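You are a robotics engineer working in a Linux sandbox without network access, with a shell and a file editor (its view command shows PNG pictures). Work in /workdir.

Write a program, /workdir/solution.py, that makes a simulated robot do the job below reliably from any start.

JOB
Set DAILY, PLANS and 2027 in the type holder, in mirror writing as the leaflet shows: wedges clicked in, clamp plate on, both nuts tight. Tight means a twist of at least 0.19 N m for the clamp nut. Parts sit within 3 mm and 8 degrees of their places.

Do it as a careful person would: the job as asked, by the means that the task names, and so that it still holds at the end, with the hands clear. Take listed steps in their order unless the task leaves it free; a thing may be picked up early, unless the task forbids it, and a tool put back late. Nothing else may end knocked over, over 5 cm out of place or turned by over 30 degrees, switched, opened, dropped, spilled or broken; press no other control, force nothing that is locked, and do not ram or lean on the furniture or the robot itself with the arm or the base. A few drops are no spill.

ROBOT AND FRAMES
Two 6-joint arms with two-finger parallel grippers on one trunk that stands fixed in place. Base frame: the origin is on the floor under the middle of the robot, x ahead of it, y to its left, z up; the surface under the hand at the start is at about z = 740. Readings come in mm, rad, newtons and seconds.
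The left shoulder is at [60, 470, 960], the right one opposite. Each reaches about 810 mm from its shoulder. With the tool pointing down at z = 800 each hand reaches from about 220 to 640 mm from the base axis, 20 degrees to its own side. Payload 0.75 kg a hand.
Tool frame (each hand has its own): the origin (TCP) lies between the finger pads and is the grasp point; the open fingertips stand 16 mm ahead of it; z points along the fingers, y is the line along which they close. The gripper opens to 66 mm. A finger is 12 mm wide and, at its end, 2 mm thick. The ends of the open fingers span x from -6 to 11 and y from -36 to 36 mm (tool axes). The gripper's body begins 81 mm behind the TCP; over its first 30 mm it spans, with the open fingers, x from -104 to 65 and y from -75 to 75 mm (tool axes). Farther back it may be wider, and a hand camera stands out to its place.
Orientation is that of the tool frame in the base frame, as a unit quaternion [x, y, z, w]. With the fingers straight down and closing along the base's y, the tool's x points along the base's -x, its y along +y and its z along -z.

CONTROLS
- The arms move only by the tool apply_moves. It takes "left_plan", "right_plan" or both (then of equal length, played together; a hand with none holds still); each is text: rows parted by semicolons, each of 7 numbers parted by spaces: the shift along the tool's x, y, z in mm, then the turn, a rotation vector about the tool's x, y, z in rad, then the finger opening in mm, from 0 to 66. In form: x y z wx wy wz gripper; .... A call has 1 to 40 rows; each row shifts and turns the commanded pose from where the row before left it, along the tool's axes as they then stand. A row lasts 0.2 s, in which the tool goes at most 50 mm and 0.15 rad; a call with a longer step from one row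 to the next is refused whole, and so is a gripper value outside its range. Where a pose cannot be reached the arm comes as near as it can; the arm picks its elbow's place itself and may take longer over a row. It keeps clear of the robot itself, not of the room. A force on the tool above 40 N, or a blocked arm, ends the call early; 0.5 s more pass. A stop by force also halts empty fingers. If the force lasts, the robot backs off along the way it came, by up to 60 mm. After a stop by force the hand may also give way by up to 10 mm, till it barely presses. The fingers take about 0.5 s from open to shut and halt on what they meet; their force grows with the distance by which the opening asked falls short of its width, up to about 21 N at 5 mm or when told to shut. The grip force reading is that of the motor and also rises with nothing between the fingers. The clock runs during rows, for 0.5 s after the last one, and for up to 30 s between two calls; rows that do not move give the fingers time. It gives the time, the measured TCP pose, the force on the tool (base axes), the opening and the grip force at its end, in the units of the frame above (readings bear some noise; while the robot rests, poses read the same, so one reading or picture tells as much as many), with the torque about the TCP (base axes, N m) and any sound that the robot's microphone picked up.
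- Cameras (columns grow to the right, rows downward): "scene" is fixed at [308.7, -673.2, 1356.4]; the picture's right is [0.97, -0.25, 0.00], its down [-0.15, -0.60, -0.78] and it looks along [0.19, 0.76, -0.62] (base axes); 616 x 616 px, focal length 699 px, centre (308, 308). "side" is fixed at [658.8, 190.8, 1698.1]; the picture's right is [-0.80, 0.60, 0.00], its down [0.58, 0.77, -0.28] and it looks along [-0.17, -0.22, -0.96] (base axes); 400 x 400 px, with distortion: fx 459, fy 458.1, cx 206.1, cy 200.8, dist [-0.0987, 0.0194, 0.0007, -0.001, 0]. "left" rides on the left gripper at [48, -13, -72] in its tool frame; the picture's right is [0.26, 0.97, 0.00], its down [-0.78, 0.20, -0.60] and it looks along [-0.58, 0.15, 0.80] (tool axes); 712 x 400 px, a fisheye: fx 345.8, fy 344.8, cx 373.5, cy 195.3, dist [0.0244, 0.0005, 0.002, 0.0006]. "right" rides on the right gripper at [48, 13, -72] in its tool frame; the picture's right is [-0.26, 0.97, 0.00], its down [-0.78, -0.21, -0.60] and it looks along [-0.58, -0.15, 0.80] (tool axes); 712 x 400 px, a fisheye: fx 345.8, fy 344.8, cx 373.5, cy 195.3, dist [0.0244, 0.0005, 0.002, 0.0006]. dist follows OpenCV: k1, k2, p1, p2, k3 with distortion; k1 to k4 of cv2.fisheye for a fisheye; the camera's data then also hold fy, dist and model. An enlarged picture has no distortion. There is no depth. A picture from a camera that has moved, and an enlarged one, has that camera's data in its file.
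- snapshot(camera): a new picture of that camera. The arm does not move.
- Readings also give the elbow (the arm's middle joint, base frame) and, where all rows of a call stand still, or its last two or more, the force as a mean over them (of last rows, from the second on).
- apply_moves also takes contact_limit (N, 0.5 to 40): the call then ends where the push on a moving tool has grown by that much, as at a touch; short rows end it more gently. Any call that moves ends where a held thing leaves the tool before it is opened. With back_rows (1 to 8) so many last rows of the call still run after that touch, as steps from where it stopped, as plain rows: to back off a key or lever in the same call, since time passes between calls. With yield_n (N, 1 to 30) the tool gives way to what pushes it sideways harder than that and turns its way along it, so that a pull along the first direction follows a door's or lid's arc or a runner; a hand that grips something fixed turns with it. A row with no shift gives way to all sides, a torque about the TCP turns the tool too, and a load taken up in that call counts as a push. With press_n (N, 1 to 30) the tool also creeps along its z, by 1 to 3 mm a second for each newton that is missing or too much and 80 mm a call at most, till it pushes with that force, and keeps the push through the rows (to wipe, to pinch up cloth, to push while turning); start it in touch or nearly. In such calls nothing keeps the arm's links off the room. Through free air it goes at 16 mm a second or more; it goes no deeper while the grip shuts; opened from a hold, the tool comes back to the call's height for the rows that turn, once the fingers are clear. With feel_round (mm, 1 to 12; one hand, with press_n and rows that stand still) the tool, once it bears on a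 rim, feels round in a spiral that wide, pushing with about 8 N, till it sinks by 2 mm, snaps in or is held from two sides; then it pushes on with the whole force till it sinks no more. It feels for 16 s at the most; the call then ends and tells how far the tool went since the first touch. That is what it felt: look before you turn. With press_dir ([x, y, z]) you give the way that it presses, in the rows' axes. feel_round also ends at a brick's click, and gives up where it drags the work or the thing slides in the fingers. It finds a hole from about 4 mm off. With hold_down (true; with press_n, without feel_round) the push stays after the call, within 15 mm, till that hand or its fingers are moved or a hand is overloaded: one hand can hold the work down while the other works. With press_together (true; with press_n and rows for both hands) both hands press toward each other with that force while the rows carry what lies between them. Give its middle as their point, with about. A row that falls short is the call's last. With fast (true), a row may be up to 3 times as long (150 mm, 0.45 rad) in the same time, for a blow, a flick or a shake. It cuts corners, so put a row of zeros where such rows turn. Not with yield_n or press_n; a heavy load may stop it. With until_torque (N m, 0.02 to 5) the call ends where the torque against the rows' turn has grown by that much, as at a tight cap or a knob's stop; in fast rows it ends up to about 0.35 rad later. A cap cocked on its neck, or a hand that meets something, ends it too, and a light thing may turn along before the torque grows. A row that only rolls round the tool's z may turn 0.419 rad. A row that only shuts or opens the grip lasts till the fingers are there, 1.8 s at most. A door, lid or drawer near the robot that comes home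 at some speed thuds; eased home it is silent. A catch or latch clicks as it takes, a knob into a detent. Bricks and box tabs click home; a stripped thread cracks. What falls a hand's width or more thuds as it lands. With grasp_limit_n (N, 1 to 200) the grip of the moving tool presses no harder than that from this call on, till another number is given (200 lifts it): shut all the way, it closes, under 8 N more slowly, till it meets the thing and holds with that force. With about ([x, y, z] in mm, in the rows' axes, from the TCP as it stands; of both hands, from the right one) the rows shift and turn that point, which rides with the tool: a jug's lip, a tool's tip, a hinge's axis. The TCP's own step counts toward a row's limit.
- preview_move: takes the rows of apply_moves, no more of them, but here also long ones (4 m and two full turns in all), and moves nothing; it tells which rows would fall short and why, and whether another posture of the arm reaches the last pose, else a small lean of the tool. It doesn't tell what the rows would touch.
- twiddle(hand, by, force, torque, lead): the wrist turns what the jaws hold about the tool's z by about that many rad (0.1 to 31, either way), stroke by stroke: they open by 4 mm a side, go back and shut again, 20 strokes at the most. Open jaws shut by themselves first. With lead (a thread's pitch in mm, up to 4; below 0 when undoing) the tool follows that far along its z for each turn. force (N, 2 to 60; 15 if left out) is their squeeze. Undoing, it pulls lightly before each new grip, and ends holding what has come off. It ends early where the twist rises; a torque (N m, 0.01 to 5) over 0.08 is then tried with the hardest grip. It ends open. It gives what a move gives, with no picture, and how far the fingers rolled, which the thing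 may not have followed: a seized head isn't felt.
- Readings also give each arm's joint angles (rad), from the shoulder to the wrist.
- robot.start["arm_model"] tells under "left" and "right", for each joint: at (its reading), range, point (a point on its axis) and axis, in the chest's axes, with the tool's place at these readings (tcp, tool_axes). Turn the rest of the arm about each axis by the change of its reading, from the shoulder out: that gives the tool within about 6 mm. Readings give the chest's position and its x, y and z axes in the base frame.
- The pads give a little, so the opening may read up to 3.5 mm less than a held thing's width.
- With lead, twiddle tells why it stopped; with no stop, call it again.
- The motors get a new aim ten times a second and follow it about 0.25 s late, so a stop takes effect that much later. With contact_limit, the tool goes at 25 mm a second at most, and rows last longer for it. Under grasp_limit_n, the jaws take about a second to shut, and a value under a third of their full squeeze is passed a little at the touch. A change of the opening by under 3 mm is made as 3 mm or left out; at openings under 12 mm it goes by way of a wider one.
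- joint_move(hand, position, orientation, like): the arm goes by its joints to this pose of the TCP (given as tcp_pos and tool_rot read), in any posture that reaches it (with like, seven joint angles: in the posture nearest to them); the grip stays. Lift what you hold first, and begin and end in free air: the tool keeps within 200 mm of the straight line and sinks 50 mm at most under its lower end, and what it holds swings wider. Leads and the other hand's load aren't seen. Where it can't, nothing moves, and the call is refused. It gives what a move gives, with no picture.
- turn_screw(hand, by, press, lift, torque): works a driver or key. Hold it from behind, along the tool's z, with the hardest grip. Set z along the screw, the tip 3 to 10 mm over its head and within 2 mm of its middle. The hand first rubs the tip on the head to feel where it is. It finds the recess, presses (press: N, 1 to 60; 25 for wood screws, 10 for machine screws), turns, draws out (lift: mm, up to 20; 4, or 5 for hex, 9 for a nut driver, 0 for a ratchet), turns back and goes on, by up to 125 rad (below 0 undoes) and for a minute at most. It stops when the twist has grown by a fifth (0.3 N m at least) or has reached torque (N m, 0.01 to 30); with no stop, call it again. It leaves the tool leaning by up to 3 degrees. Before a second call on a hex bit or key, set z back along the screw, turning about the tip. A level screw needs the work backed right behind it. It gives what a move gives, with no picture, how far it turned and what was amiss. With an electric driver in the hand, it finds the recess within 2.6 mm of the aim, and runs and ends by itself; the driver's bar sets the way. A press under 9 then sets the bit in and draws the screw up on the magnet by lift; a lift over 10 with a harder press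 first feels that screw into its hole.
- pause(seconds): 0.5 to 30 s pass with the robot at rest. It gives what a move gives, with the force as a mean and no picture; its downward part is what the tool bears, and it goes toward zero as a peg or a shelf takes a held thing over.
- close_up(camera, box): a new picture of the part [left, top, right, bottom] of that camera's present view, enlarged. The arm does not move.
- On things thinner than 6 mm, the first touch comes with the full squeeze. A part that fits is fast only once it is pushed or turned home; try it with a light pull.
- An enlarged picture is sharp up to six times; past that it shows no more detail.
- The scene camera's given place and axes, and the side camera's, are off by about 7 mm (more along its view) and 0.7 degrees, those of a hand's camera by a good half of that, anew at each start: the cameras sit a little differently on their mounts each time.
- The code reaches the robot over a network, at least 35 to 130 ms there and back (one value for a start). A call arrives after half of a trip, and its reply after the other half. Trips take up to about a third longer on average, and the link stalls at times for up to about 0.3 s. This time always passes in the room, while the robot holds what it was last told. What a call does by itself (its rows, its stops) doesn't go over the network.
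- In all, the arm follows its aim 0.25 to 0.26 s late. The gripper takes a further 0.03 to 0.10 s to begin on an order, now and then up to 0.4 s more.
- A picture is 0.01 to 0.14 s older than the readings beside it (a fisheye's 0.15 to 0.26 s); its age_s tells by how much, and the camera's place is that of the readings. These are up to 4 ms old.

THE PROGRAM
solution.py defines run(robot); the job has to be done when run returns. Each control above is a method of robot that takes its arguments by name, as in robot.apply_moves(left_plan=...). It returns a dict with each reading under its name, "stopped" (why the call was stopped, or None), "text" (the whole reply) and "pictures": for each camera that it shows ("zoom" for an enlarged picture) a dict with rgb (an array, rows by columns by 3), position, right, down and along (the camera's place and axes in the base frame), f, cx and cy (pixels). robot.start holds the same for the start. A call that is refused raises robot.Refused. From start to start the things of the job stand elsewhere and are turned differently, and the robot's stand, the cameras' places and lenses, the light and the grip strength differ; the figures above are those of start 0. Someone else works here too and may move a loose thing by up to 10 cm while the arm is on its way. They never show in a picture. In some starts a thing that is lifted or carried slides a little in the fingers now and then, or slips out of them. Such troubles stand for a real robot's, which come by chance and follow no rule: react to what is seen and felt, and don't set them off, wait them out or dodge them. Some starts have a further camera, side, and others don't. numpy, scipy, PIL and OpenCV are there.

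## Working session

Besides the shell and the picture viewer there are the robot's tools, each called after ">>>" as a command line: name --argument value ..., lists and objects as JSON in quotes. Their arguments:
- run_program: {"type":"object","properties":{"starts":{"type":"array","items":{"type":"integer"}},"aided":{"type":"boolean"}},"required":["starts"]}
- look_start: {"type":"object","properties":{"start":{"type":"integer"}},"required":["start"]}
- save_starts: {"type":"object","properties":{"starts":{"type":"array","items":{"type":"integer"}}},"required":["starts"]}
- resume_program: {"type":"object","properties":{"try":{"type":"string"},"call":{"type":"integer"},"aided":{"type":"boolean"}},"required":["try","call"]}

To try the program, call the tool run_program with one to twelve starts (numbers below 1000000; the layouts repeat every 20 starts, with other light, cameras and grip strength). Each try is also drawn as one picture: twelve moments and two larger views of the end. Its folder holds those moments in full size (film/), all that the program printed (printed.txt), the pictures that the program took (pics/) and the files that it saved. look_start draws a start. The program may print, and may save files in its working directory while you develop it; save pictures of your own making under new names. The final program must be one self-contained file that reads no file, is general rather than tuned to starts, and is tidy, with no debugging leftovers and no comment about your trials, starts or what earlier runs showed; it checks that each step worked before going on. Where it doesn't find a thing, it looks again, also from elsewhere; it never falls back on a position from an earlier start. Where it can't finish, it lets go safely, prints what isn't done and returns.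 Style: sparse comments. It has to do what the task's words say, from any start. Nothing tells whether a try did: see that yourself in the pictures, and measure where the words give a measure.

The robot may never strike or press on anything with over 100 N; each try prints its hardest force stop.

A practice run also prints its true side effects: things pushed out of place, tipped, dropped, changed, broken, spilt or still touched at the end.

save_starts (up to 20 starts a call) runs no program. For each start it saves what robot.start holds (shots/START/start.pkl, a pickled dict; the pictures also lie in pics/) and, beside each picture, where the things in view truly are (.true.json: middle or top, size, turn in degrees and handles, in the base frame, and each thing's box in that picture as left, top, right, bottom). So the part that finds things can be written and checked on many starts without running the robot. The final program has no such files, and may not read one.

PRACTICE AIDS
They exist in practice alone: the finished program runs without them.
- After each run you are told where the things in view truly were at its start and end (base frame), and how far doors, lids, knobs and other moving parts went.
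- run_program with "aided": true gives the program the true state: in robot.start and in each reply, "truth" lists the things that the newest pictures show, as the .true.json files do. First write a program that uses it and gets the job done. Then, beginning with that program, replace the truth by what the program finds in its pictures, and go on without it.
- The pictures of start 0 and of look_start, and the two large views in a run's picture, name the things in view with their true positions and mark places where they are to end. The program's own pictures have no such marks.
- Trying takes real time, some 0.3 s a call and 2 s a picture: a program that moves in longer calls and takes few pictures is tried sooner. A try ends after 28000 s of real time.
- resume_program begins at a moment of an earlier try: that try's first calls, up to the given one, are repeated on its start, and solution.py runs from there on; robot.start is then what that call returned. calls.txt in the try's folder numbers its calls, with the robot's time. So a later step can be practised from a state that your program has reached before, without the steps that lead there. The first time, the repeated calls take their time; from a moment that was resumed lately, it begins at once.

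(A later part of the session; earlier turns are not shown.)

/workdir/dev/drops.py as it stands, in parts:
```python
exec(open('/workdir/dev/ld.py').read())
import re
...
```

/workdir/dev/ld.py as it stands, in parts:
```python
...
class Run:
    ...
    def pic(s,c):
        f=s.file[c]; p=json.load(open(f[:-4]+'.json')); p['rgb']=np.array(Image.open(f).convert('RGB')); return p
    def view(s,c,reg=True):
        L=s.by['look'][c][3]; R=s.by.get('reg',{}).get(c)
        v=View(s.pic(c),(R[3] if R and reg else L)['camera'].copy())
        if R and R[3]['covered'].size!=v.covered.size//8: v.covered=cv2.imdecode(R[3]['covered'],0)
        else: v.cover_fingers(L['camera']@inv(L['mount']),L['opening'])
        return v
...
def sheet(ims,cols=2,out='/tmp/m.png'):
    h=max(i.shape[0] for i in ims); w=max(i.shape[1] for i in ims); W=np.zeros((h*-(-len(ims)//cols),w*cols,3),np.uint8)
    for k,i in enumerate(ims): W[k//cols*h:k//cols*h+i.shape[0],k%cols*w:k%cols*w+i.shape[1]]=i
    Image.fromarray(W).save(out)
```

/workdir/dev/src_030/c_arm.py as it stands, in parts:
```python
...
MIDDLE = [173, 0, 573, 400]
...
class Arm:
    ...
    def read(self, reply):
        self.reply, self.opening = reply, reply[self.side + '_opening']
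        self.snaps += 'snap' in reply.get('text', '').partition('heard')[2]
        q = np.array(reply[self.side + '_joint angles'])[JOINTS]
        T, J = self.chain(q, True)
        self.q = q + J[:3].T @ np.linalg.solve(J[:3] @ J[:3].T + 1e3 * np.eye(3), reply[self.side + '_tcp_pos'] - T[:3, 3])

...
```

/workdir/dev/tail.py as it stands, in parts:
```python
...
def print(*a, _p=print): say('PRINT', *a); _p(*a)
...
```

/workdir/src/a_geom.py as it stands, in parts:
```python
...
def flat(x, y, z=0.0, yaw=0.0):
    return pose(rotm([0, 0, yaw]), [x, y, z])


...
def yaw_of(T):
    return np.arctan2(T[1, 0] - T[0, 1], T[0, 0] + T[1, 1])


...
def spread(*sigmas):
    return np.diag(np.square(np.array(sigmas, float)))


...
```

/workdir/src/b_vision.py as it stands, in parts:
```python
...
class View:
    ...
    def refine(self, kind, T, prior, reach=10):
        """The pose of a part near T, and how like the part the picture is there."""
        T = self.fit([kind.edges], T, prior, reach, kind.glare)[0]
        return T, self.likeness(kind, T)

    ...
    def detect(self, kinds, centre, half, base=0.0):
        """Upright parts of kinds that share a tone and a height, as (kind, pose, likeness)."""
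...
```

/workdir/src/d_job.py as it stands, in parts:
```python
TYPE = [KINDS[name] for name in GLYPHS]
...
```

>>> run_program --starts '[2008,2009,2010,2011,2012,2013]' --aided true

```text
start 2008: the program ran to its end; ended at 1238 s after 709 calls; force stops 0; side effects: none; picture: runs/032_start2008/film.png
truly, at the start (base frame, mm): type holder middle [485.0, 0.0, 769.0], turned -90.0 degrees; letter y block middle [440.0, -208.0, 764.0], turned -90.0 degrees; letter l block middle [440.0, 266.0, 764.0], turned -90.0 degrees; letter i block middle [505.0, -324.0, 764.0], turned -90.0 degrees; letter a block middle [505.0, 150.0, 764.0], turned -90.0 degrees; letter d block middle [440.0, -324.0, 764.0], turned -90.0 degrees; letter s block middle [440.0, 150.0, 764.0], turned -90.0 degrees; letter n block middle [505.0, -208.0, 764.0], turned -90.0 degrees; letter a block middle [505.0, 266.0, 764.0], turned -90.0 degrees; letter l block middle [440.0, -150.0, 764.0], turned -90.0 degrees; letter p block middle [440.0, 324.0, 764.0], turned -90.0 degrees; figure seven block middle [505.0, -266.0, 764.0], turned -90.0 degrees; figure two block middle [505.0, 208.0, 764.0], turned -90.0 degrees; figure zero block middle [440.0, -266.0, 764.0], turned -90.0 degrees; figure two block middle [440.0, 208.0, 764.0], turned -90.0 degrees; clamp plate middle [606.0, 220.0, 757.0], turned 0.0 degrees
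truly, at the end (base frame, mm): type holder middle [485.0, 0.0, 769.0], turned -90.0 degrees; letter y block middle [530.0, 19.0, 776.0], turned -90.0 degrees; letter l block middle [440.0, 266.0, 764.0], turned -90.0 degrees; letter i block middle [505.0, -324.0, 764.0], turned -90.0 degrees; letter a block middle [505.0, 150.0, 764.0], turned -90.0 degrees; letter d block middle [440.0, -324.0, 764.0], turned -90.0 degrees; letter s block middle [485.0, 70.0, 776.0], turned -91.0 degrees; letter n block middle [505.0, -208.0, 764.0], turned -90.0 degrees; letter a block middle [505.0, 266.0, 764.0], turned -90.0 degrees; letter l block middle [531.0, -1.0, 776.0], turned -90.0 degrees; letter p block middle [440.0, 324.0, 764.0], turned -90.0 degrees; figure seven block middle [440.0, 68.0, 776.0], turned -90.0 degrees; figure two block middle [505.0, 208.0, 764.0], turned -90.0 degrees; figure zero block middle [440.0, -266.0, 764.0], turned -90.0 degrees; figure two block middle [440.0, 208.0, 764.0], turned -90.0 degrees; clamp plate middle [606.0, 220.0, 757.0], turned 0.0 degrees
Trouble in drop stopped in row 13 (right hand): the held thing left the tool; the commanded pose is now the measured one
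RECOVERED Y
RECOVERED L
Trouble stopped in row 7 (left hand): the held thing left the tool; the commanded pose is now the measured one
RECOVERED S
RECOVERED 7
RECOVERED wedge
Trouble wedge is not where it was
RECOVERED wedge
Trouble no grip on wedge
RECOVERED wedge
Trouble no grip on wedge
LOST wedge
calls 709 real 1580 cpu 133

start 2009: the program ran to its end; ended at 942 s after 547 calls; force stops 0; side effects: none; picture: runs/032_start2009/film.png
truly, at the start (base frame, mm): type holder middle [479.0, 3.0, 769.0], turned -90.0 degrees; letter y block middle [432.0, -205.0, 764.0], turned -90.0 degrees; letter l block middle [436.0, 269.0, 764.0], turned -90.0 degrees; letter i block middle [496.0, -321.0, 764.0], turned -90.0 degrees; letter a block middle [500.0, 153.0, 764.0], turned -90.0 degrees; letter d block middle [431.0, -321.0, 764.0], turned -90.0 degrees; letter s block middle [435.0, 153.0, 764.0], turned -90.0 degrees; letter n block middle [497.0, -205.0, 764.0], turned -90.0 degrees; letter a block middle [501.0, 269.0, 764.0], turned -90.0 degrees; letter l block middle [433.0, -147.0, 764.0], turned -90.0 degrees; letter p block middle [437.0, 327.0, 764.0], turned -90.0 degrees; figure seven block middle [497.0, -263.0, 764.0], turned -90.0 degrees; figure two block middle [501.0, 211.0, 764.0], turned -90.0 degrees; figure zero block middle [432.0, -263.0, 764.0], turned -90.0 degrees; figure two block middle [436.0, 211.0, 764.0], turned -90.0 degrees; clamp plate middle [602.0, 222.0, 757.0], turned 0.0 degrees
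truly, at the end (base frame, mm): type holder middle [479.0, 3.0, 769.0], turned -91.0 degrees; letter y block middle [525.0, 72.0, 776.0], turned -90.0 degrees; letter l block middle [436.0, 270.0, 764.0], turned -90.0 degrees; letter i block middle [496.0, -321.0, 764.0], turned -90.0 degrees; letter a block middle [500.0, 153.0, 764.0], turned -90.0 degrees; letter d block middle [431.0, -320.0, 764.0], turned -90.0 degrees; letter s block middle [480.0, 73.0, 776.0], turned -91.0 degrees; letter n block middle [497.0, -205.0, 764.0], turned -90.0 degrees; letter a block middle [501.0, 269.0, 764.0], turned -90.0 degrees; letter l block middle [524.0, -7.0, 776.0], turned -90.0 degrees; letter p block middle [437.0, 328.0, 764.0], turned -90.0 degrees; figure seven block middle [434.0, 71.0, 776.0], turned -91.0 degrees; figure two block middle [501.0, 211.0, 764.0], turned -90.0 degrees; figure zero block middle [432.0, -262.0, 764.0], turned -90.0 degrees; figure two block middle [436.0, 212.0, 764.0], turned -90.0 degrees; clamp plate middle [602.0, 222.0, 757.0], turned 0.0 degrees
Trouble in drop a pose is out of reach
RECOVERED Y
Trouble in drop a pose is out of reach
RECOVERED L
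RECOVERED S
Trouble in drop a pose is out of reach
RECOVERED 7
RECOVERED wedge
Trouble wedge is not where it was
RECOVERED wedge
Trouble wedge lies where it cannot be taken
RECOVERED wedge
calls 547 real 1100 cpu 86

start 2010: the program ran to its end; ended at 1209 s after 655 calls; force stops 0; side effects: none; picture: runs/032_start2010/film.png
truly, at the start (base frame, mm): type holder middle [483.0, -5.0, 769.0], turned -91.0 degrees; letter y block middle [436.0, -212.0, 764.0], turned -91.0 degrees; letter l block middle [441.0, 262.0, 764.0], turned -91.0 degrees; letter i block middle [499.0, -329.0, 764.0], turned -91.0 degrees; letter a block middle [505.0, 145.0, 764.0], turned -91.0 degrees; letter d block middle [434.0, -328.0, 764.0], turned -91.0 degrees; letter s block middle [440.0, 146.0, 764.0], turned -91.0 degrees; letter n block middle [501.0, -213.0, 764.0], turned -91.0 degrees; letter a block middle [506.0, 261.0, 764.0], turned -91.0 degrees; letter l block middle [436.0, -154.0, 764.0], turned -91.0 degrees; letter p block middle [442.0, 320.0, 764.0], turned -91.0 degrees; figure seven block middle [500.0, -271.0, 764.0], turned -91.0 degrees; figure two block middle [505.0, 203.0, 764.0], turned -91.0 degrees; figure zero block middle [435.0, -270.0, 764.0], turned -91.0 degrees; figure two block middle [440.0, 204.0, 764.0], turned -91.0 degrees; clamp plate middle [606.0, 214.0, 757.0], turned -1.0 degrees
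truly, at the end (base frame, mm): type holder middle [483.0, -5.0, 769.0], turned -91.0 degrees; letter y block middle [528.0, 30.0, 776.0], turned -90.0 degrees; letter l block middle [441.0, 262.0, 764.0], turned -91.0 degrees; letter i block middle [499.0, -329.0, 764.0], turned -91.0 degrees; letter a block middle [505.0, 145.0, 764.0], turned -91.0 degrees; letter d block middle [434.0, -328.0, 764.0], turned -91.0 degrees; letter s block middle [467.0, 103.0, 766.0], turned -91.0 degrees; letter n block middle [505.0, -210.0, 764.0], turned -87.0 degrees; letter a block middle [506.0, 261.0, 764.0], turned -91.0 degrees; letter l block middle [529.0, 10.0, 776.0], turned -90.0 degrees; letter p block middle [442.0, 320.0, 764.0], turned -91.0 degrees; figure seven block middle [439.0, 63.0, 776.0], turned -91.0 degrees; figure two block middle [505.0, 203.0, 764.0], turned -91.0 degrees; figure zero block middle [435.0, -270.0, 764.0], turned -91.0 degrees; figure two block middle [440.0, 204.0, 764.0], turned -91.0 degrees; clamp plate middle [607.0, 214.0, 757.0], turned -1.0 degrees
Trouble in drop a pose is out of reach
RECOVERED Y
Trouble in drop L is not where it was
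RECOVERED L
RECOVERED S
Trouble S is not where it was
RECOVERED S
Trouble S is not where it was
RECOVERED S
Trouble S is not where it was
LOST S
RECOVERED 7
RECOVERED wedge
Trouble wedge is not where it was
RECOVERED wedge
Trouble wedge is not where it was
RECOVERED wedge
Trouble wedge is not where it was
LOST wedge
calls 655 real 1438 cpu 112

start 2011: the program ran to its end; ended at 1406 s after 783 calls; force stops 0; side effects: none; picture: runs/032_start2011/film.png
truly, at the start (base frame, mm): type holder middle [479.0, -5.0, 769.0], turned -90.0 degrees; letter y block middle [432.0, -213.0, 764.0], turned -90.0 degrees; letter l block middle [436.0, 261.0, 764.0], turned -90.0 degrees; letter i block middle [496.0, -329.0, 764.0], turned -90.0 degrees; letter a block middle [500.0, 145.0, 764.0], turned -90.0 degrees; letter d block middle [431.0, -329.0, 764.0], turned -90.0 degrees; letter s block middle [435.0, 145.0, 764.0], turned -90.0 degrees; letter n block middle [497.0, -213.0, 764.0], turned -90.0 degrees; letter a block middle [501.0, 261.0, 764.0], turned -90.0 degrees; letter l block middle [433.0, -155.0, 764.0], turned -90.0 degrees; letter p block middle [436.0, 319.0, 764.0], turned -90.0 degrees; figure seven block middle [497.0, -271.0, 764.0], turned -90.0 degrees; figure two block middle [500.0, 203.0, 764.0], turned -90.0 degrees; figure zero block middle [432.0, -271.0, 764.0], turned -90.0 degrees; figure two block middle [435.0, 203.0, 764.0], turned -90.0 degrees; clamp plate middle [601.0, 214.0, 757.0], turned 0.0 degrees
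truly, at the end (base frame, mm): type holder middle [479.0, -5.0, 769.0], turned -90.0 degrees; letter y block middle [524.0, 29.0, 776.0], turned -90.0 degrees; letter l block middle [436.0, 261.0, 764.0], turned -90.0 degrees; letter i block middle [497.0, -329.0, 764.0], turned -90.0 degrees; letter a block middle [500.0, 145.0, 764.0], turned -90.0 degrees; letter d block middle [432.0, -329.0, 764.0], turned -90.0 degrees; letter s block middle [479.0, 65.0, 776.0], turned -90.0 degrees; letter n block middle [497.0, -213.0, 764.0], turned -91.0 degrees; letter a block middle [501.0, 261.0, 764.0], turned -90.0 degrees; letter l block middle [524.0, 9.0, 776.0], turned -90.0 degrees; letter p block middle [436.0, 319.0, 764.0], turned -90.0 degrees; figure seven block middle [434.0, 63.0, 776.0], turned -90.0 degrees; figure two block middle [500.0, 203.0, 764.0], turned -90.0 degrees; figure zero block middle [432.0, -271.0, 764.0], turned -90.0 degrees; figure two block middle [435.0, 203.0, 764.0], turned -90.0 degrees; clamp plate middle [601.0, 214.0, 757.0], turned 0.0 degrees
RECOVERED Y
Trouble stopped in row 13 (right hand): the held thing left the tool; the commanded pose is now the measured one
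RECOVERED Y
RECOVERED L
Trouble stopped in row 6 (right hand): the held thing left the tool; the commanded pose is now the measured one
RECOVERED L
RECOVERED S
RECOVERED 7
RECOVERED wedge
Trouble wedge is not where it was
RECOVERED wedge
Trouble wedge is not where it was
RECOVERED wedge
Trouble wedge is not where it was
LOST wedge
calls 783 real 1712 cpu 145

start 2012: the program ran to its end; ended at 545 s after 295 calls; force stops 0; side effects: none; picture: runs/032_start2012/film.png
truly, at the start (base frame, mm): type holder middle [480.0, -11.0, 769.0], turned -89.0 degrees; letter y block middle [437.0, -220.0, 764.0], turned -89.0 degrees; letter l block middle [432.0, 254.0, 764.0], turned -89.0 degrees; letter i block middle [503.0, -335.0, 764.0], turned -89.0 degrees; letter a block middle [498.0, 139.0, 764.0], turned -89.0 degrees; letter d block middle [438.0, -336.0, 764.0], turned -89.0 degrees; letter s block middle [433.0, 138.0, 764.0], turned -89.0 degrees; letter n block middle [502.0, -219.0, 764.0], turned -89.0 degrees; letter a block middle [497.0, 255.0, 764.0], turned -89.0 degrees; letter l block middle [436.0, -162.0, 764.0], turned -89.0 degrees; letter p block middle [431.0, 312.0, 764.0], turned -89.0 degrees; figure seven block middle [502.0, -277.0, 764.0], turned -89.0 degrees; figure two block middle [498.0, 197.0, 764.0], turned -89.0 degrees; figure zero block middle [437.0, -278.0, 764.0], turned -89.0 degrees; figure two block middle [433.0, 196.0, 764.0], turned -89.0 degrees; clamp plate middle [598.0, 210.0, 757.0], turned 1.0 degrees
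truly, at the end (base frame, mm): type holder middle [477.0, -11.0, 769.0], turned -90.0 degrees; letter y block middle [439.0, -219.0, 759.0], turned -174.0 degrees; letter l block middle [432.0, 254.0, 764.0], turned -89.0 degrees; letter i block middle [503.0, -335.0, 764.0], turned -89.0 degrees; letter a block middle [498.0, 139.0, 764.0], turned -89.0 degrees; letter d block middle [438.0, -336.0, 764.0], turned -89.0 degrees; letter s block middle [433.0, 138.0, 764.0], turned -89.0 degrees; letter n block middle [502.0, -219.0, 764.0], turned -89.0 degrees; letter a block middle [497.0, 255.0, 764.0], turned -89.0 degrees; letter l block middle [436.0, -162.0, 764.0], turned -89.0 degrees; letter p block middle [431.0, 312.0, 764.0], turned -89.0 degrees; figure seven block middle [502.0, -277.0, 764.0], turned -89.0 degrees; figure two block middle [498.0, 197.0, 764.0], turned -89.0 degrees; figure zero block middle [437.0, -278.0, 764.0], turned -89.0 degrees; figure two block middle [433.0, 196.0, 764.0], turned -89.0 degrees; clamp plate middle [598.0, 210.0, 757.0], turned 1.0 degrees
Trouble Y not found
Trouble Y not found
Trouble Y not found
LOST Y
calls 295 real 678 cpu 77

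start 2013: the program ran to its end; ended at 1987 s after 1063 calls; force stops 0; side effects: none; picture: runs/032_start2013/film.png
truly, at the start (base frame, mm): type holder middle [475.0, -5.0, 769.0], turned -89.0 degrees; letter y block middle [433.0, -214.0, 764.0], turned -89.0 degrees; letter l block middle [427.0, 260.0, 764.0], turned -89.0 degrees; letter i block middle [500.0, -329.0, 764.0], turned -89.0 degrees; letter a block middle [493.0, 145.0, 764.0], turned -89.0 degrees; letter d block middle [435.0, -330.0, 764.0], turned -89.0 degrees; letter s block middle [428.0, 144.0, 764.0], turned -89.0 degrees; letter n block middle [498.0, -213.0, 764.0], turned -89.0 degrees; letter a block middle [492.0, 261.0, 764.0], turned -89.0 degrees; letter l block middle [432.0, -156.0, 764.0], turned -89.0 degrees; letter p block middle [426.0, 318.0, 764.0], turned -89.0 degrees; figure seven block middle [499.0, -271.0, 764.0], turned -89.0 degrees; figure two block middle [493.0, 203.0, 764.0], turned -89.0 degrees; figure zero block middle [434.0, -272.0, 764.0], turned -89.0 degrees; figure two block middle [428.0, 202.0, 764.0], turned -89.0 degrees; clamp plate middle [594.0, 216.0, 757.0], turned 1.0 degrees
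truly, at the end (base frame, mm): type holder middle [476.0, -4.0, 769.0], turned -89.0 degrees; letter y block middle [521.0, 23.0, 776.0], turned -90.0 degrees; letter l block middle [427.0, 261.0, 764.0], turned -89.0 degrees; letter i block middle [500.0, -329.0, 764.0], turned -89.0 degrees; letter a block middle [494.0, 145.0, 764.0], turned -89.0 degrees; letter d block middle [435.0, -329.0, 764.0], turned -89.0 degrees; letter s block middle [475.0, 66.0, 776.0], turned 90.0 degrees; letter n block middle [498.0, -213.0, 764.0], turned -89.0 degrees; letter a block middle [492.0, 261.0, 764.0], turned -89.0 degrees; letter l block middle [521.0, 3.0, 776.0], turned -89.0 degrees; letter p block middle [427.0, 319.0, 764.0], turned -89.0 degrees; figure seven block middle [430.0, 63.0, 776.0], turned -89.0 degrees; figure two block middle [493.0, 203.0, 764.0], turned -89.0 degrees; figure zero block middle [434.0, -271.0, 764.0], turned -89.0 degrees; figure two block middle [428.0, 203.0, 764.0], turned -89.0 degrees; clamp plate middle [594.0, 217.0, 757.0], turned 1.0 degrees
RECOVERED Y
Trouble Y is not where it was
RECOVERED Y
Trouble stopped in row 6 (right hand): the held thing left the tool; the commanded pose is now the measured one
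RECOVERED L
RECOVERED S
Trouble stopped in row 7 (right hand): the held thing left the tool; the commanded pose is now the measured one
RECOVERED 7
RECOVERED wedge
Trouble wedge is not where it was
RECOVERED wedge
Trouble wedge is not where it was
RECOVERED wedge
Trouble wedge is not where it was
LOST wedge
calls 1063 real 2699 cpu 182
```

```bash
cd /workdir && grep -E "==|PRINT|DROP|grip|det " runs/032_start2012/log.txt | grep -v "== survey" | cut -c1-170 | awk '$1>30 && $1<200' | head -70
```

```text
  34   grip r 0 24.60 24.10 [ -49.5 -204.6   17.0]
  36   grip r 32.60 32.40 0.00 [ 13.3 -54.0  75.5]
  37 DROP Y right [ 13.4 -53.9  75.7]
  39 == recover
  41 == take_stock
  41 == take_bearings left
  47   det P [-44.9 323.9   0.2] -0 0.98; S [-44.8 149.7   0.3] -0 0.98; 2 [-44.9 207.8   0.4] -0 0.98; L [-44.8 265.5   1.1] -0 0.97; K [ 20.1 323.9   0.5] 0 0.97; A [ 2
  49   det 2 [-44.8 207.7   0.6] -0 0.98; L [-44.7 265.8   1.1] -0 0.98; P [-44.8 323.8   0.2] -0 0.98; 2 [ 20.2 207.8   0.8] -0 0.98; A [ 20.2 265.7   0.2] 0 0.98; K [ 2
  51   det A [ 19.6 149.9   0.0] 0 0.98; K [ 19.5 324.1   0.2] 0 0.98
  51   det plate [120.8 220.2   1.0] 0 0.92
  51 == take_bearings right
  57   det D [ -48.3 -321.2   -2.1] -0 0.97; 0 [ -48.2 -263.7   -1.1] -1 0.97; L [ -48.2 -148.3    1.2] -0 0.97; I [  16.0 -320.5    0.1] -1 0.96; 7 [  16.4 -263.8   -0.2
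  57   det wedge [  86.9 -148.3    2.4] -0 0.99
  59   det 0 [ -50.0 -263.4    0.3] -1 0.97; D [ -50.1 -321.4   -1.1] -0 0.96; I [  14.5 -321.5    0.4] -0 0.96; 7 [  14.9 -263.7    0.8] -0 0.97; N [  15.0 -205.9    3.3
  59   det wedge [  85.1 -205.9    3.7] -0 0.98
  61   det E [  15.7 -153.2    0.8] 1 0.96; I [  17.9 -324.8   -0.1] -0 0.96
  61   det wedge [  86.3 -210.4    1.5] 0 1.00; wedge [  86.0 -152.9    2.4] 0 0.98; wedge [  86.3 -268.1   -1.2] 0 0.99
  61   det nut [ 145.9 -241.8    1.0] -0 0.98; nut [ 145.7 -172.2    2.3] -0 0.98
  63   det N [  14.5 -213.1    1.2] 0 0.95
  63   det wedge [  83.9 -212.4    0.7] 0 0.98; wedge [  84.6 -270.5    1.7] 1 0.99
  63   det nut [ 143.4 -173.7    1.6] -0 0.97; nut [ 143.6 -244.0    1.4] -0 0.98
  65   det 7 [  18.6 -269.4   -0.3] -0 0.97
  65   det wedge [  86.9 -212.3   -1.1] 0 0.99; wedge [  86.9 -154.9    1.0] 0 0.99; wedge [  87.2 -269.9   -2.1] 0 0.99
  65   det nut [ 146.6 -243.7   -0.7] -0 0.98; nut [ 146.3 -174.3    0.6] -0 0.98
  69   det 2 [ 20.3 208.3   0.2] -0 0.99
  69   det plate [121.4 220.7   0.8] 0 0.92
  71   det A [ 18.3 265.4  -0.0] 1 0.98
  71   det plate [120.5 219.2   1.7] 0 0.91
  75   det L [ -40.3 -140.7   15.4] -0 0.88
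  77   det E [  18.8 -151.9   -0.2] 0 0.95; N [  19.1 -209.0   -1.1] 0 0.96
  77   det wedge [  88.6 -208.7   -1.2] 0 0.99; wedge [  88.4 -151.4   -0.4] 0 0.99
  77   det nut [ 148.2 -240.2   -1.1] -0 0.97
  79   det L [ -46.6 -146.2    0.3] -1 0.97
  83   det S [-42.4 143.5  13.0] 2 0.94; A [ 18.6 143.1  14.5] 1 0.95
  85   det A [ 19.3 150.1   0.2] 0 0.98; 2 [ 19.4 208.2   0.6] -0 0.98
  87   det S [-45.2 149.2   1.5] -0 0.98; 2 [-45.1 207.6   1.0] 0 0.98
  91   det D [ -49.1 -319.3   -1.3] -1 0.97; 0 [ -48.6 -261.5   -0.0] -0 0.97; L [ -47.8 -145.3    1.3] -1 0.97; E [  17.4 -146.1    2.9] -1 0.96
  93   det D [ -50.2 -319.5    1.5] -0 0.97; 0 [ -49.8 -261.1    2.2] 0 0.97; 7 [  16.7 -260.4    0.7] -0 0.97
  95   det D [ -51.9 -322.6    0.3] -0 0.96; 0 [ -52.2 -263.9    1.0] 0 0.97; I [  13.0 -322.5    0.6] -0 0.98; 7 [  13.1 -263.4    0.7] 0 0.98
  97   det N [  12.5 -210.1    1.4] 1 0.96; 7 [  12.8 -268.4    0.1] 1 0.98
  97   det wedge [  83.5 -268.6    2.6] 0 0.98; wedge [  83.1 -210.2    2.6] 0 0.98
  97   det nut [ 143.1 -241.7    2.5] 0 0.97
  99   det E [  19.3 -154.5   -0.5] -0 0.96; N [  19.4 -211.4   -0.7] -0 0.96
  99   det wedge [  88.3 -154.8   -1.6] -0 0.99; wedge [  88.4 -212.1   -1.7] 0 0.99
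  99   det nut [ 147.9 -174.4   -0.6] 0 0.98
 103   det S [-44.6 149.4   1.0] -0 0.98; L [-44.4 265.5   0.8] -1 0.98; P [-44.1 323.8   0.6] -1 0.98; A [ 20.9 149.0   0.4] 0 0.98
 105   det L [-44.3 266.3   0.7] -0 0.98; P [-44.1 324.4   0.3] -0 0.98; A [ 20.9 266.1   0.2] 0 0.98
 107   det L [-44.1 266.3   0.6] -0 0.98; P [-44.2 324.2   0.2] -0 0.98; A [ 20.7 266.1   0.0] 0 0.98; K [ 20.8 324.2   0.1] 0 0.98
 109   det 2 [ 20.5 207.8   0.2] -0 0.98; A [ 20.2 265.7   0.0] 0 0.98
 111   det A [ 17.9 149.4   0.2] 1 0.98; 2 [ 17.8 207.6   0.4] 0 0.98
 111   det L [ -40.3 -140.7   15.4] -0 0.88
 111   det E [  22.4 -148.8   11.9] -1 0.89; 7 [  24.1 -252.0   17.0] -1 0.89
 111   det wedge [  87.2 -200.4   15.1] 0 0.87; wedge [  88.3 -150.5    3.4] 0 0.98
 111   det nut [ 144.5 -232.9   11.4] 1 0.91
 111   det L [ -49.2 -141.4   15.5] -1 0.92
 111   det S [-42.4 143.5  13.0] 2 0.94; A [ 18.6 143.1  14.5] 1 0.95
 111   det A [ 23.1 146.9  14.4] 1 0.95; 2 [ 23.4 201.6  14.0] -1 0.95
 111   det 2 [-47.6 199.5  14.5] -1 0.94; S [-47.2 146.1  11.0] 1 0.96
 111   det L [-27.9 245.0  29.7] -0 0.92
 111   det L [-19.3 234.9  43.7] -1 0.86
 111 == rescue Y
 111 == stand_up Y
 115 == fallen_part Y
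 115 == tip_over right fallen
 115 == relocate fallen [<<run_path>.Arm object at 0x7f8ee77ee270>] (array([[ 0.0,  1.0, -0.0,  0.0],
 115 == pick right fallen
 116 == feel right fallen
 123   grip r 0 24.60 24.30 [ 17.7 -33.4  18.5]
 123 == put_down right
 127 == release right 36.60 40
```

```bash
cd /workdir && for s in 08 09 10 11 13; do echo "--- $s"; grep -E "== (stand_up|tip_over|relocate|rescue)|PRINT|DROP" runs/032_start20$s/log.txt | cut -c1-60 | sed -E 's/ +/ /g; s/== //; s/ fallen//' | tr '\n' ';' ; echo; done
```

```text
--- 08
 35 PRINT Trouble in drop stopped in row 13 (right hand): t; 59 PRINT RECOVERED Y; 89 DROP L right [ -16.9 -103.3 77.7]; 113 PRINT RECOVERED L; 149 DROP S left [-3.6 75.2 72.9]; 221 rescue S; 221 stand_up S; 223 tip_over left; 223 relocate [<<run_path>.Arm object at 0x7fdcaf7; 239 tip_over left; 239 relocate [<<run_path>.Arm object at 0x7fdcaf7; 249 PRINT Trouble stopped in row 7 (left hand): the held th; 321 rescue S; 321 stand_up S; 323 tip_over left; 342 PRINT RECOVERED S; 375 DROP 7 right [-47.0 61.7 75.6]; 417 PRINT RECOVERED 7; 455 DROP wedge right [-43.0 -44.4 73.4]; 529 PRINT RECOVERED wedge; 529 relocate wedge (<<run_path>.Arm object at 0x7fdcaf7e; 533 PRINT Trouble wedge is not where it was; 606 PRINT RECOVERED wedge; 606 relocate wedge (<<run_path>.Arm object at 0x7fdcaf7e; 619 PRINT Trouble no grip on wedge; 694 PRINT RECOVERED wedge; 694 relocate wedge (<<run_path>.Arm object at 0x7fdcaf7e; 703 PRINT Trouble no grip on wedge; 703 PRINT LOST wedge;
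--- 09
 35 PRINT Trouble in drop a pose is out of reach; 65 PRINT RECOVERED Y; 93 PRINT Trouble in drop a pose is out of reach; 123 PRINT RECOVERED L; 175 DROP S left [-3.5 74.5 72.2]; 247 rescue S; 247 stand_up S; 249 tip_over left; 249 relocate [<<run_path>.Arm object at 0x7f8ce1f; 265 tip_over left; 284 PRINT RECOVERED S; 313 PRINT Trouble in drop a pose is out of reach; 344 PRINT RECOVERED 7; 378 DROP wedge right [-44.0 -42.0 76.2]; 420 PRINT RECOVERED wedge; 420 relocate wedge (<<run_path>.Arm object at 0x7f8ce1fc; 422 PRINT Trouble wedge is not where it was; 472 PRINT RECOVERED wedge; 472 relocate wedge (<<run_path>.Arm object at 0x7f8ce1fc; 486 relocate wedge (<<run_path>.Arm object at 0x7f8ce1fc; 498 relocate wedge (<<run_path>.Arm object at 0x7f8ce1fc; 510 relocate wedge (<<run_path>.Arm object at 0x7f8ce1fc; 522 PRINT Trouble wedge lies where it cannot be taken; 545 PRINT RECOVERED wedge;
--- 10
 35 PRINT Trouble in drop a pose is out of reach; 66 PRINT RECOVERED Y; 87 PRINT Trouble in drop L is not where it was; 111 PRINT RECOVERED L; 146 DROP S left [-19.9 102.8 73.2]; 186 PRINT RECOVERED S; 190 PRINT Trouble S is not where it was; 230 PRINT RECOVERED S; 234 PRINT Trouble S is not where it was; 274 PRINT RECOVERED S; 278 PRINT Trouble S is not where it was; 278 PRINT LOST S; 293 DROP 7 right [ 14.2 -213.2 74.3]; 367 rescue 7; 367 stand_up 7; 371 tip_over right; 371 relocate [<<run_path>.Arm object at 0x7ff1734; 390 tip_over right; 408 tip_over right; 426 tip_over right; 443 tip_over right; 462 PRINT RECOVERED 7; 492 DROP wedge right [-42.4 -40.3 81.4]; 542 PRINT RECOVERED wedge; 542 relocate wedge (<<run_path>.Arm object at 0x7ff17341; 545 PRINT Trouble wedge is not where it was; 593 PRINT RECOVERED wedge; 593 relocate wedge (<<run_path>.Arm object at 0x7ff17341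; 597 PRINT Trouble wedge is not where it was; 647 PRINT RECOVERED wedge; 647 relocate wedge (<<run_path>.Arm object at 0x7ff17341; 651 PRINT Trouble wedge is not where it was; 651 PRINT LOST wedge;
--- 11
 38 DROP Y right [ 3.0 -91.4 72.2]; 112 rescue Y; 112 stand_up Y; 116 tip_over right; 116 relocate [<<run_path>.Arm object at 0x7fbccdb; 133 tip_over right; 150 PRINT RECOVERED Y; 157 PRINT Trouble stopped in row 13 (right hand): the held ; 181 PRINT RECOVERED Y; 181 relocate Y (<<run_path>.Arm object at 0x7fbccdbd2270; 224 DROP L right [ 24.1 -40.1 78.2]; 266 PRINT RECOVERED L; 273 PRINT Trouble stopped in row 6 (right hand): the held t; 315 PRINT RECOVERED L; 350 DROP S left [-2.5 76.8 73.1]; 422 rescue S; 422 stand_up S; 424 tip_over left; 424 relocate [<<run_path>.Arm object at 0x7fbccdb; 442 tip_over left; 459 PRINT RECOVERED S; 492 DROP 7 right [ 12.4 -232.9 74.7]; 516 PRINT RECOVERED 7; 547 DROP wedge right [-38.1 -50.3 77.1]; 621 PRINT RECOVERED wedge; 621 relocate wedge (<<run_path>.Arm object at 0x7fbccdbd; 625 PRINT Trouble wedge is not where it was; 698 PRINT RECOVERED wedge; 698 relocate wedge (<<run_path>.Arm object at 0x7fbccdbd; 702 PRINT Trouble wedge is not where it was; 775 PRINT RECOVERED wedge; 775 relocate wedge (<<run_path>.Arm object at 0x7fbccdbd; 779 PRINT Trouble wedge is not where it was; 779 PRINT LOST wedge;
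--- 13
 37 DROP Y right [ -4.7 -105.9 77.5]; 61 PRINT RECOVERED Y; 63 PRINT Trouble Y is not where it was; 87 PRINT RECOVERED Y; 87 relocate Y (<<run_path>.Arm object at 0x7f8ff09d6270; 129 DROP L right [ 48.5 -12.6 76.8]; 203 rescue L; 203 stand_up L; 207 tip_over right; 207 relocate [<<run_path>.Arm object at 0x7f8ff09; 223 tip_over right; 232 PRINT Trouble stopped in row 6 (right hand): the held t; 306 rescue L; 306 stand_up L; 310 tip_over right; 329 tip_over right; 347 tip_over right; 365 PRINT RECOVERED L; 404 DROP S left [-9.2 87.3 73.6]; 476 rescue S; 476 stand_up S; 478 tip_over left; 478 relocate [<<run_path>.Arm object at 0x7f8ff09; 495 tip_over left; 513 tip_over left; 513 relocate [<<run_path>.Arm object at 0x7f8ff09; 531 tip_over left; 548 tip_over left; 548 relocate [<<run_path>.Arm object at 0x7f8ff09; 565 tip_over left; 584 PRINT RECOVERED S; 619 DROP 7 right [ 9.4 -211.6 74.5]; 693 rescue 7; 693 stand_up 7; 697 tip_over right; 697 relocate [<<run_path>.Arm object at 0x7f8ff09; 716 tip_over right; 725 PRINT Trouble stopped in row 7 (right hand): the held t; 799 rescue 7; 799 stand_up 7; 803 tip_over right; 823 tip_over right; 841 tip_over right; 859 PRINT RECOVERED 7; 890 DROP wedge right [-36.7 -51.3 78.0]; 940 PRINT RECOVERED wedge; 940 relocate wedge (<<run_path>.Arm object at 0x7f8ff09d; 945 PRINT Trouble wedge is not where it was; 996 PRINT RECOVERED wedge; 996 relocate wedge (<<run_path>.Arm object at 0x7f8ff09d;1001 PRINT Trouble wedge is not where it was;1052 PRINT RECOVERED wedge;1052 relocate wedge (<<run_path>.Arm object at 0x7f8ff09d;1057 PRINT Trouble wedge is not where it was;1057 PRINT LOST wedge;
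```

```bash
cd /workdir && grep -E "==|PRINT|DROP|grip|det " runs/032_start2012/log.txt | grep -v "== survey" | cut -c1-150 | awk '$1>=123 && $1<=137'; for a in "10 186 190" "08 529 533" "08 606 619" "10 542 545" "11 621 625" "13 940 945" "09 420 422" "13 61 63" "10 85 87"; do set -- $a; echo "-- $a"; grep -E "  fit|grip|look" runs/032_start20$1/log.txt | awk -v a=$2 -v b=$3 '$1>=a && $1<=b' | cut -c1-130; done; python3 - <<'E'
exec(open('/workdir/dev/ld.py').read())
ims=[]
for s,c in (('12',131),('10',189),('08',532),('10',544),('11',624),('13',944),('09',421),('13',62)):
    r=Run('032_start20'+s); k=min(r.by['look'],key=lambda k:abs(k-c-0.6)); im=r.pic(k)['rgb']
    im=im[:,156:556].copy() if im.shape[0]==400 else cv2.resize(im,(400,400),interpolation=cv2.INTER_AREA)
    cv2.putText(im,'%s %d'%(s,k),(4,18),0,0.6,(0,255,0),2); ims.append(im)
sheet(ims,4)
E
```

```text
 123   grip r 0 24.60 24.30 [ 17.7 -33.4  18.5]
 123 == put_down right
 127 == release right 36.60 40
 128   grip r 36.60 36.30 0.00 [ -44.7 -206.3    4.9]
 131   det D [ -49.0 -321.4   -2.6] -1 0.96; 0 [ -48.6 -263.8   -1.3] -1 0.96; L [ -47.9 -148.4    2.1] -1 0.97; E [  16.7 -149.0    3.3] -1 0.96
 131 == stand_up Y
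 133 PRINT Trouble Y not found
 134 == recover
 136 == take_stock
 136 == take_bearings left
-- 10 186 190
 186   look r [173, 0, 573, 400] [-0.4  0.2 -0.3]
 190   look l  [-0.2  0.3 -0.6]
 190   fit S [-2.0 74.4 20.0] [-0.0 -0.0 -1.2] moved [-0.4  0.4  4.5] 0.35
 190   fit S [-21.9  74.8  23.6] [-0.0  0.0 -0.5] moved [0.7 0.5 1.2] 0.32
 190   fit S [-2.7 73.6  8.9] [ 0.0 -0.0 -1.0] moved [-1.1 -0.4  0.5] 0.29
-- 08 529 533
 529   look l [173, 0, 573, 400] [0.3 0.5 0.1]
 533   look r  
 533   fit wedge [-40.6 -48.3  19.0] [ 0.0 -0.0  1.7] moved [ 0.7 -1.3  3.2] 0.80
 533   fit wedge [-40.7 -44.8  21.3] [-0.0 -0.0  2.3] moved [-0.1  0.9 -1.4] 0.83
 533   fit wedge [-40.4 -45.9  12.3] [-0.0 -0.0  2.8] moved [0.9 1.1 3.5] 0.75
-- 08 606 619
 606   look l [173, 0, 573, 400] [0.4 0.2 0.5]
 611   look r  [-0.6  0.4  0.5]
 611   fit wedge [-41.9 -47.4  28.0] [-0.0 -0.0  1.6] moved [-1.4  0.3 -7.3] 0.91
 619   grip r 0 0.00 24.30 [-46.8 -41.3  39.8]
 619 PRINT Trouble no grip on wedge
-- 10 542 545
 542   look l [173, 0, 573, 400] [-0.4 -0.2  0.2]
 545   look l  [-0.7  0.7 -0.5]
 545   fit wedge [-49.3 -43.2  22.0] [ 0.0  0.0 64.6] moved [0.8 0.6 3.2] 0.85
 545   fit wedge [-49.2 -42.1  26.6] [ 0.0  0.0 63.9] moved [-0.4  0.8  0.7] 0.83
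 545   fit wedge [-52.1 -44.1  12.8] [-0.0  0.0 61.4] moved [-1.7  0.4  1.0] 0.73
-- 11 621 625
 621   look l [173, 0, 573, 400] [-1.0  0.2  0.2]
 625   look r  [-0.0  0.0  0.4]
 625   fit wedge [-38.6 -21.5  29.3] [-0.0  0.0 17.7] moved [ 0.4  0.1 -1.6] 0.82
 625   fit wedge [-38.8 -22.1  32.0] [-0.0  0.0 18.5] moved [-0.1  0.1 -5.9] 0.82
 625   fit wedge [-38.7 -21.1  27.0] [ 0.0  0.0 17.6] moved [1.2 0.1 3.1] 0.81
-- 13 940 945
 940   look l [173, 0, 573, 400] 
 945   look r  [-0.1 -0.4 -0.1]
 945   fit wedge [-47.4 -24.6  15.1] [-0.0  0.0  0.1] moved [ 0.4  2.6 -0.5] 0.60
 945   fit wedge [-47.7 -30.5  21.6] [0.0 0.0 1.9] moved [ 0.7 -1.9 -0.9] 0.59
 945   fit wedge [-47.1 -24.2   9.6] [-0.0  0.0  0.3] moved [0.1 2.2 1.1] 0.62
-- 09 420 422
 420   look r [173, 0, 573, 400] 
 422   look r  [-0.6  0.1 -0.2]
 422   fit wedge [-48.6 -33.8  14.4] [-0.0 -0.0 57.5] moved [-0.8  0.6 -0.1] 0.68
 422   fit wedge [-50.2 -36.7  24.5] [-0.0 -0.0 56.9] moved [-0.8 -0.0  3.1] 0.76
 422   fit wedge [-47.8 -32.0   7.1] [-0.0 -0.0 57.5] moved [-0.5  0.3 -0.4] 0.66
-- 13 61 63
  61   look r [173, 0, 573, 400] 
  63   look r  
  63   fit Y [ -19.3 -119.3   -0.2] [-0.0  0.0  2.1] moved [ 0.2  0.5 -0.2] 0.39
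  63   fit Y [ -17.1 -119.1    6.8] [-0.0  0.0  2.1] moved [ 0.3  0.5 -0.2] 0.40
  63   fit Y [ -21.1 -120.6   -6.9] [ 0.0 -0.0  2.1] moved [-0.2 -0.1  0.1] 0.38
-- 10 85 87
  87   look r  [-0.5  0.1 -1.0]
  87   fit L [ -28.1 -143.1   -0.1] [ 0.0  0.0 -0.6] moved [ 0.2 -0.0 -0.1] 0.48
  87   fit L [ -27.0 -144.3    7.1] [-0.0 -0.0 -0.6] moved [-0.1  0.2  0.1] 0.49
  87   fit L [ -29.7 -143.4   -6.8] [-0.0 -0.0 -0.6] moved [-0.0  0.4  0.2] 0.48
```

View /tmp/m.png

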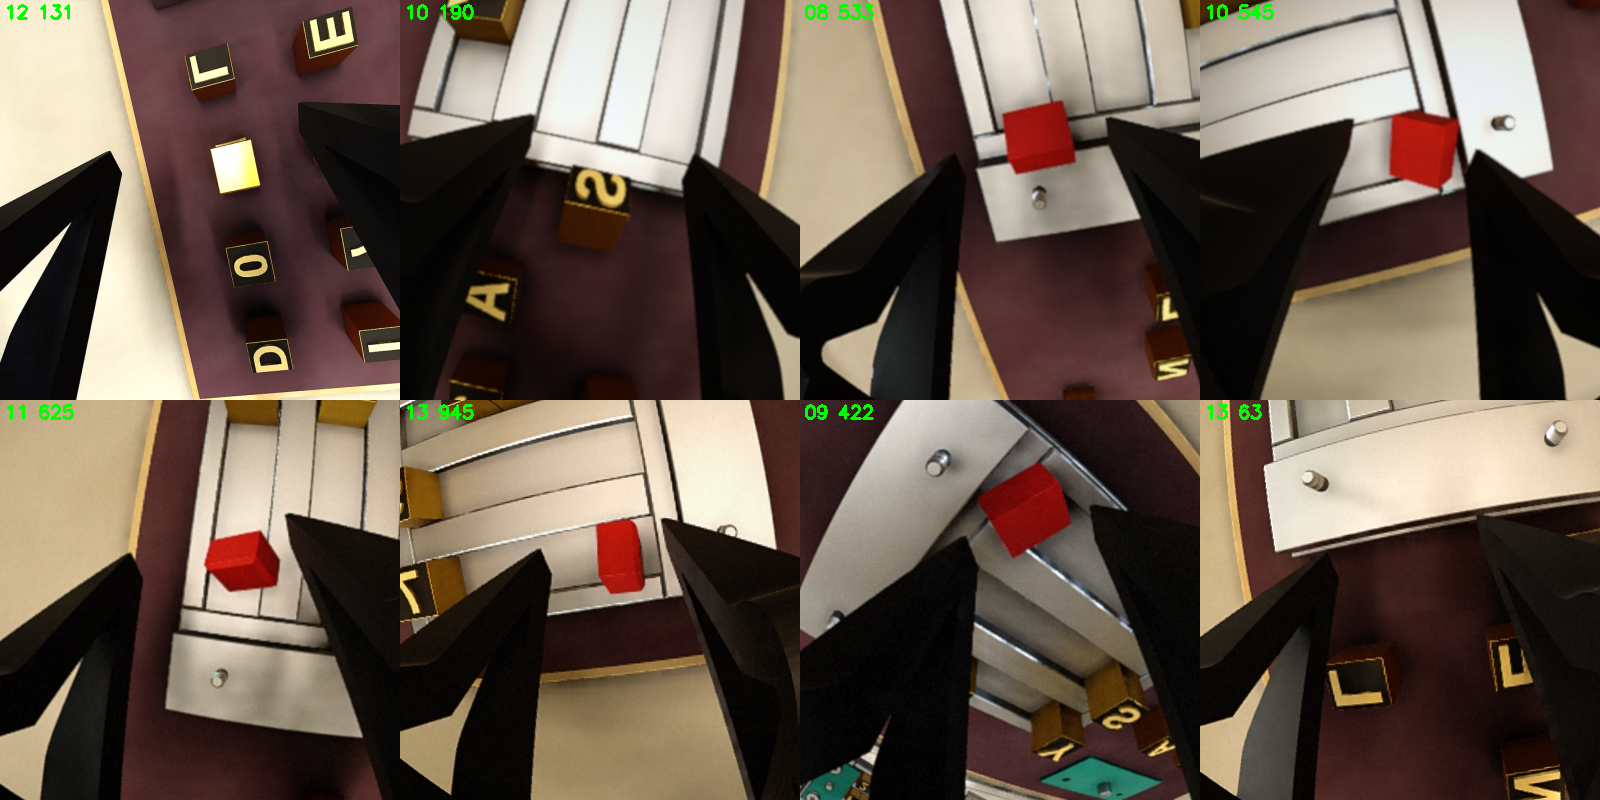

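```bash
cd /workdir && cat > /tmp/p5.py <<'E'
exec(open('/workdir/dev/ld.py').read())
out={k:[] for k in 'SN0I'}
for d in sorted(glob.glob('/workdir/runs/030*')):
    r=Run(os.path.basename(d))
    for c in [c for c,e in r.by['look'].items() if e[3]['box']==MIDDLE][:6]:
        v=r.view(c)
        for k,T,a in v.detect(TYPE,v.camera[:2,3],150):
            if k.name in out and abs(yaw_of(T))<0.2:
                b=v.refine(k,T@flat(0,0,0,np.pi),spread(2,2,4,0.01,0.01,0.1),6)[1]; out[k.name].append((a,b))
for k,l in out.items():
    l=np.array(l); print(k,len(l),'a %.3f..%.3f'%(l[:,0].min(),l[:,0].max()),'diff %.3f..%.3f'%((l[:,0]-l[:,1]).min(),(l[:,0]-l[:,1]).max()))
E
python3 /tmp/p5.py
```

```text
S 22 a 0.965..0.992 diff 0.063..0.079
N 24 a 0.956..0.990 diff -0.007..0.003
0 24 a 0.969..0.993 diff -0.002..0.002
I 36 a 0.968..0.996 diff -0.001..0.005
```

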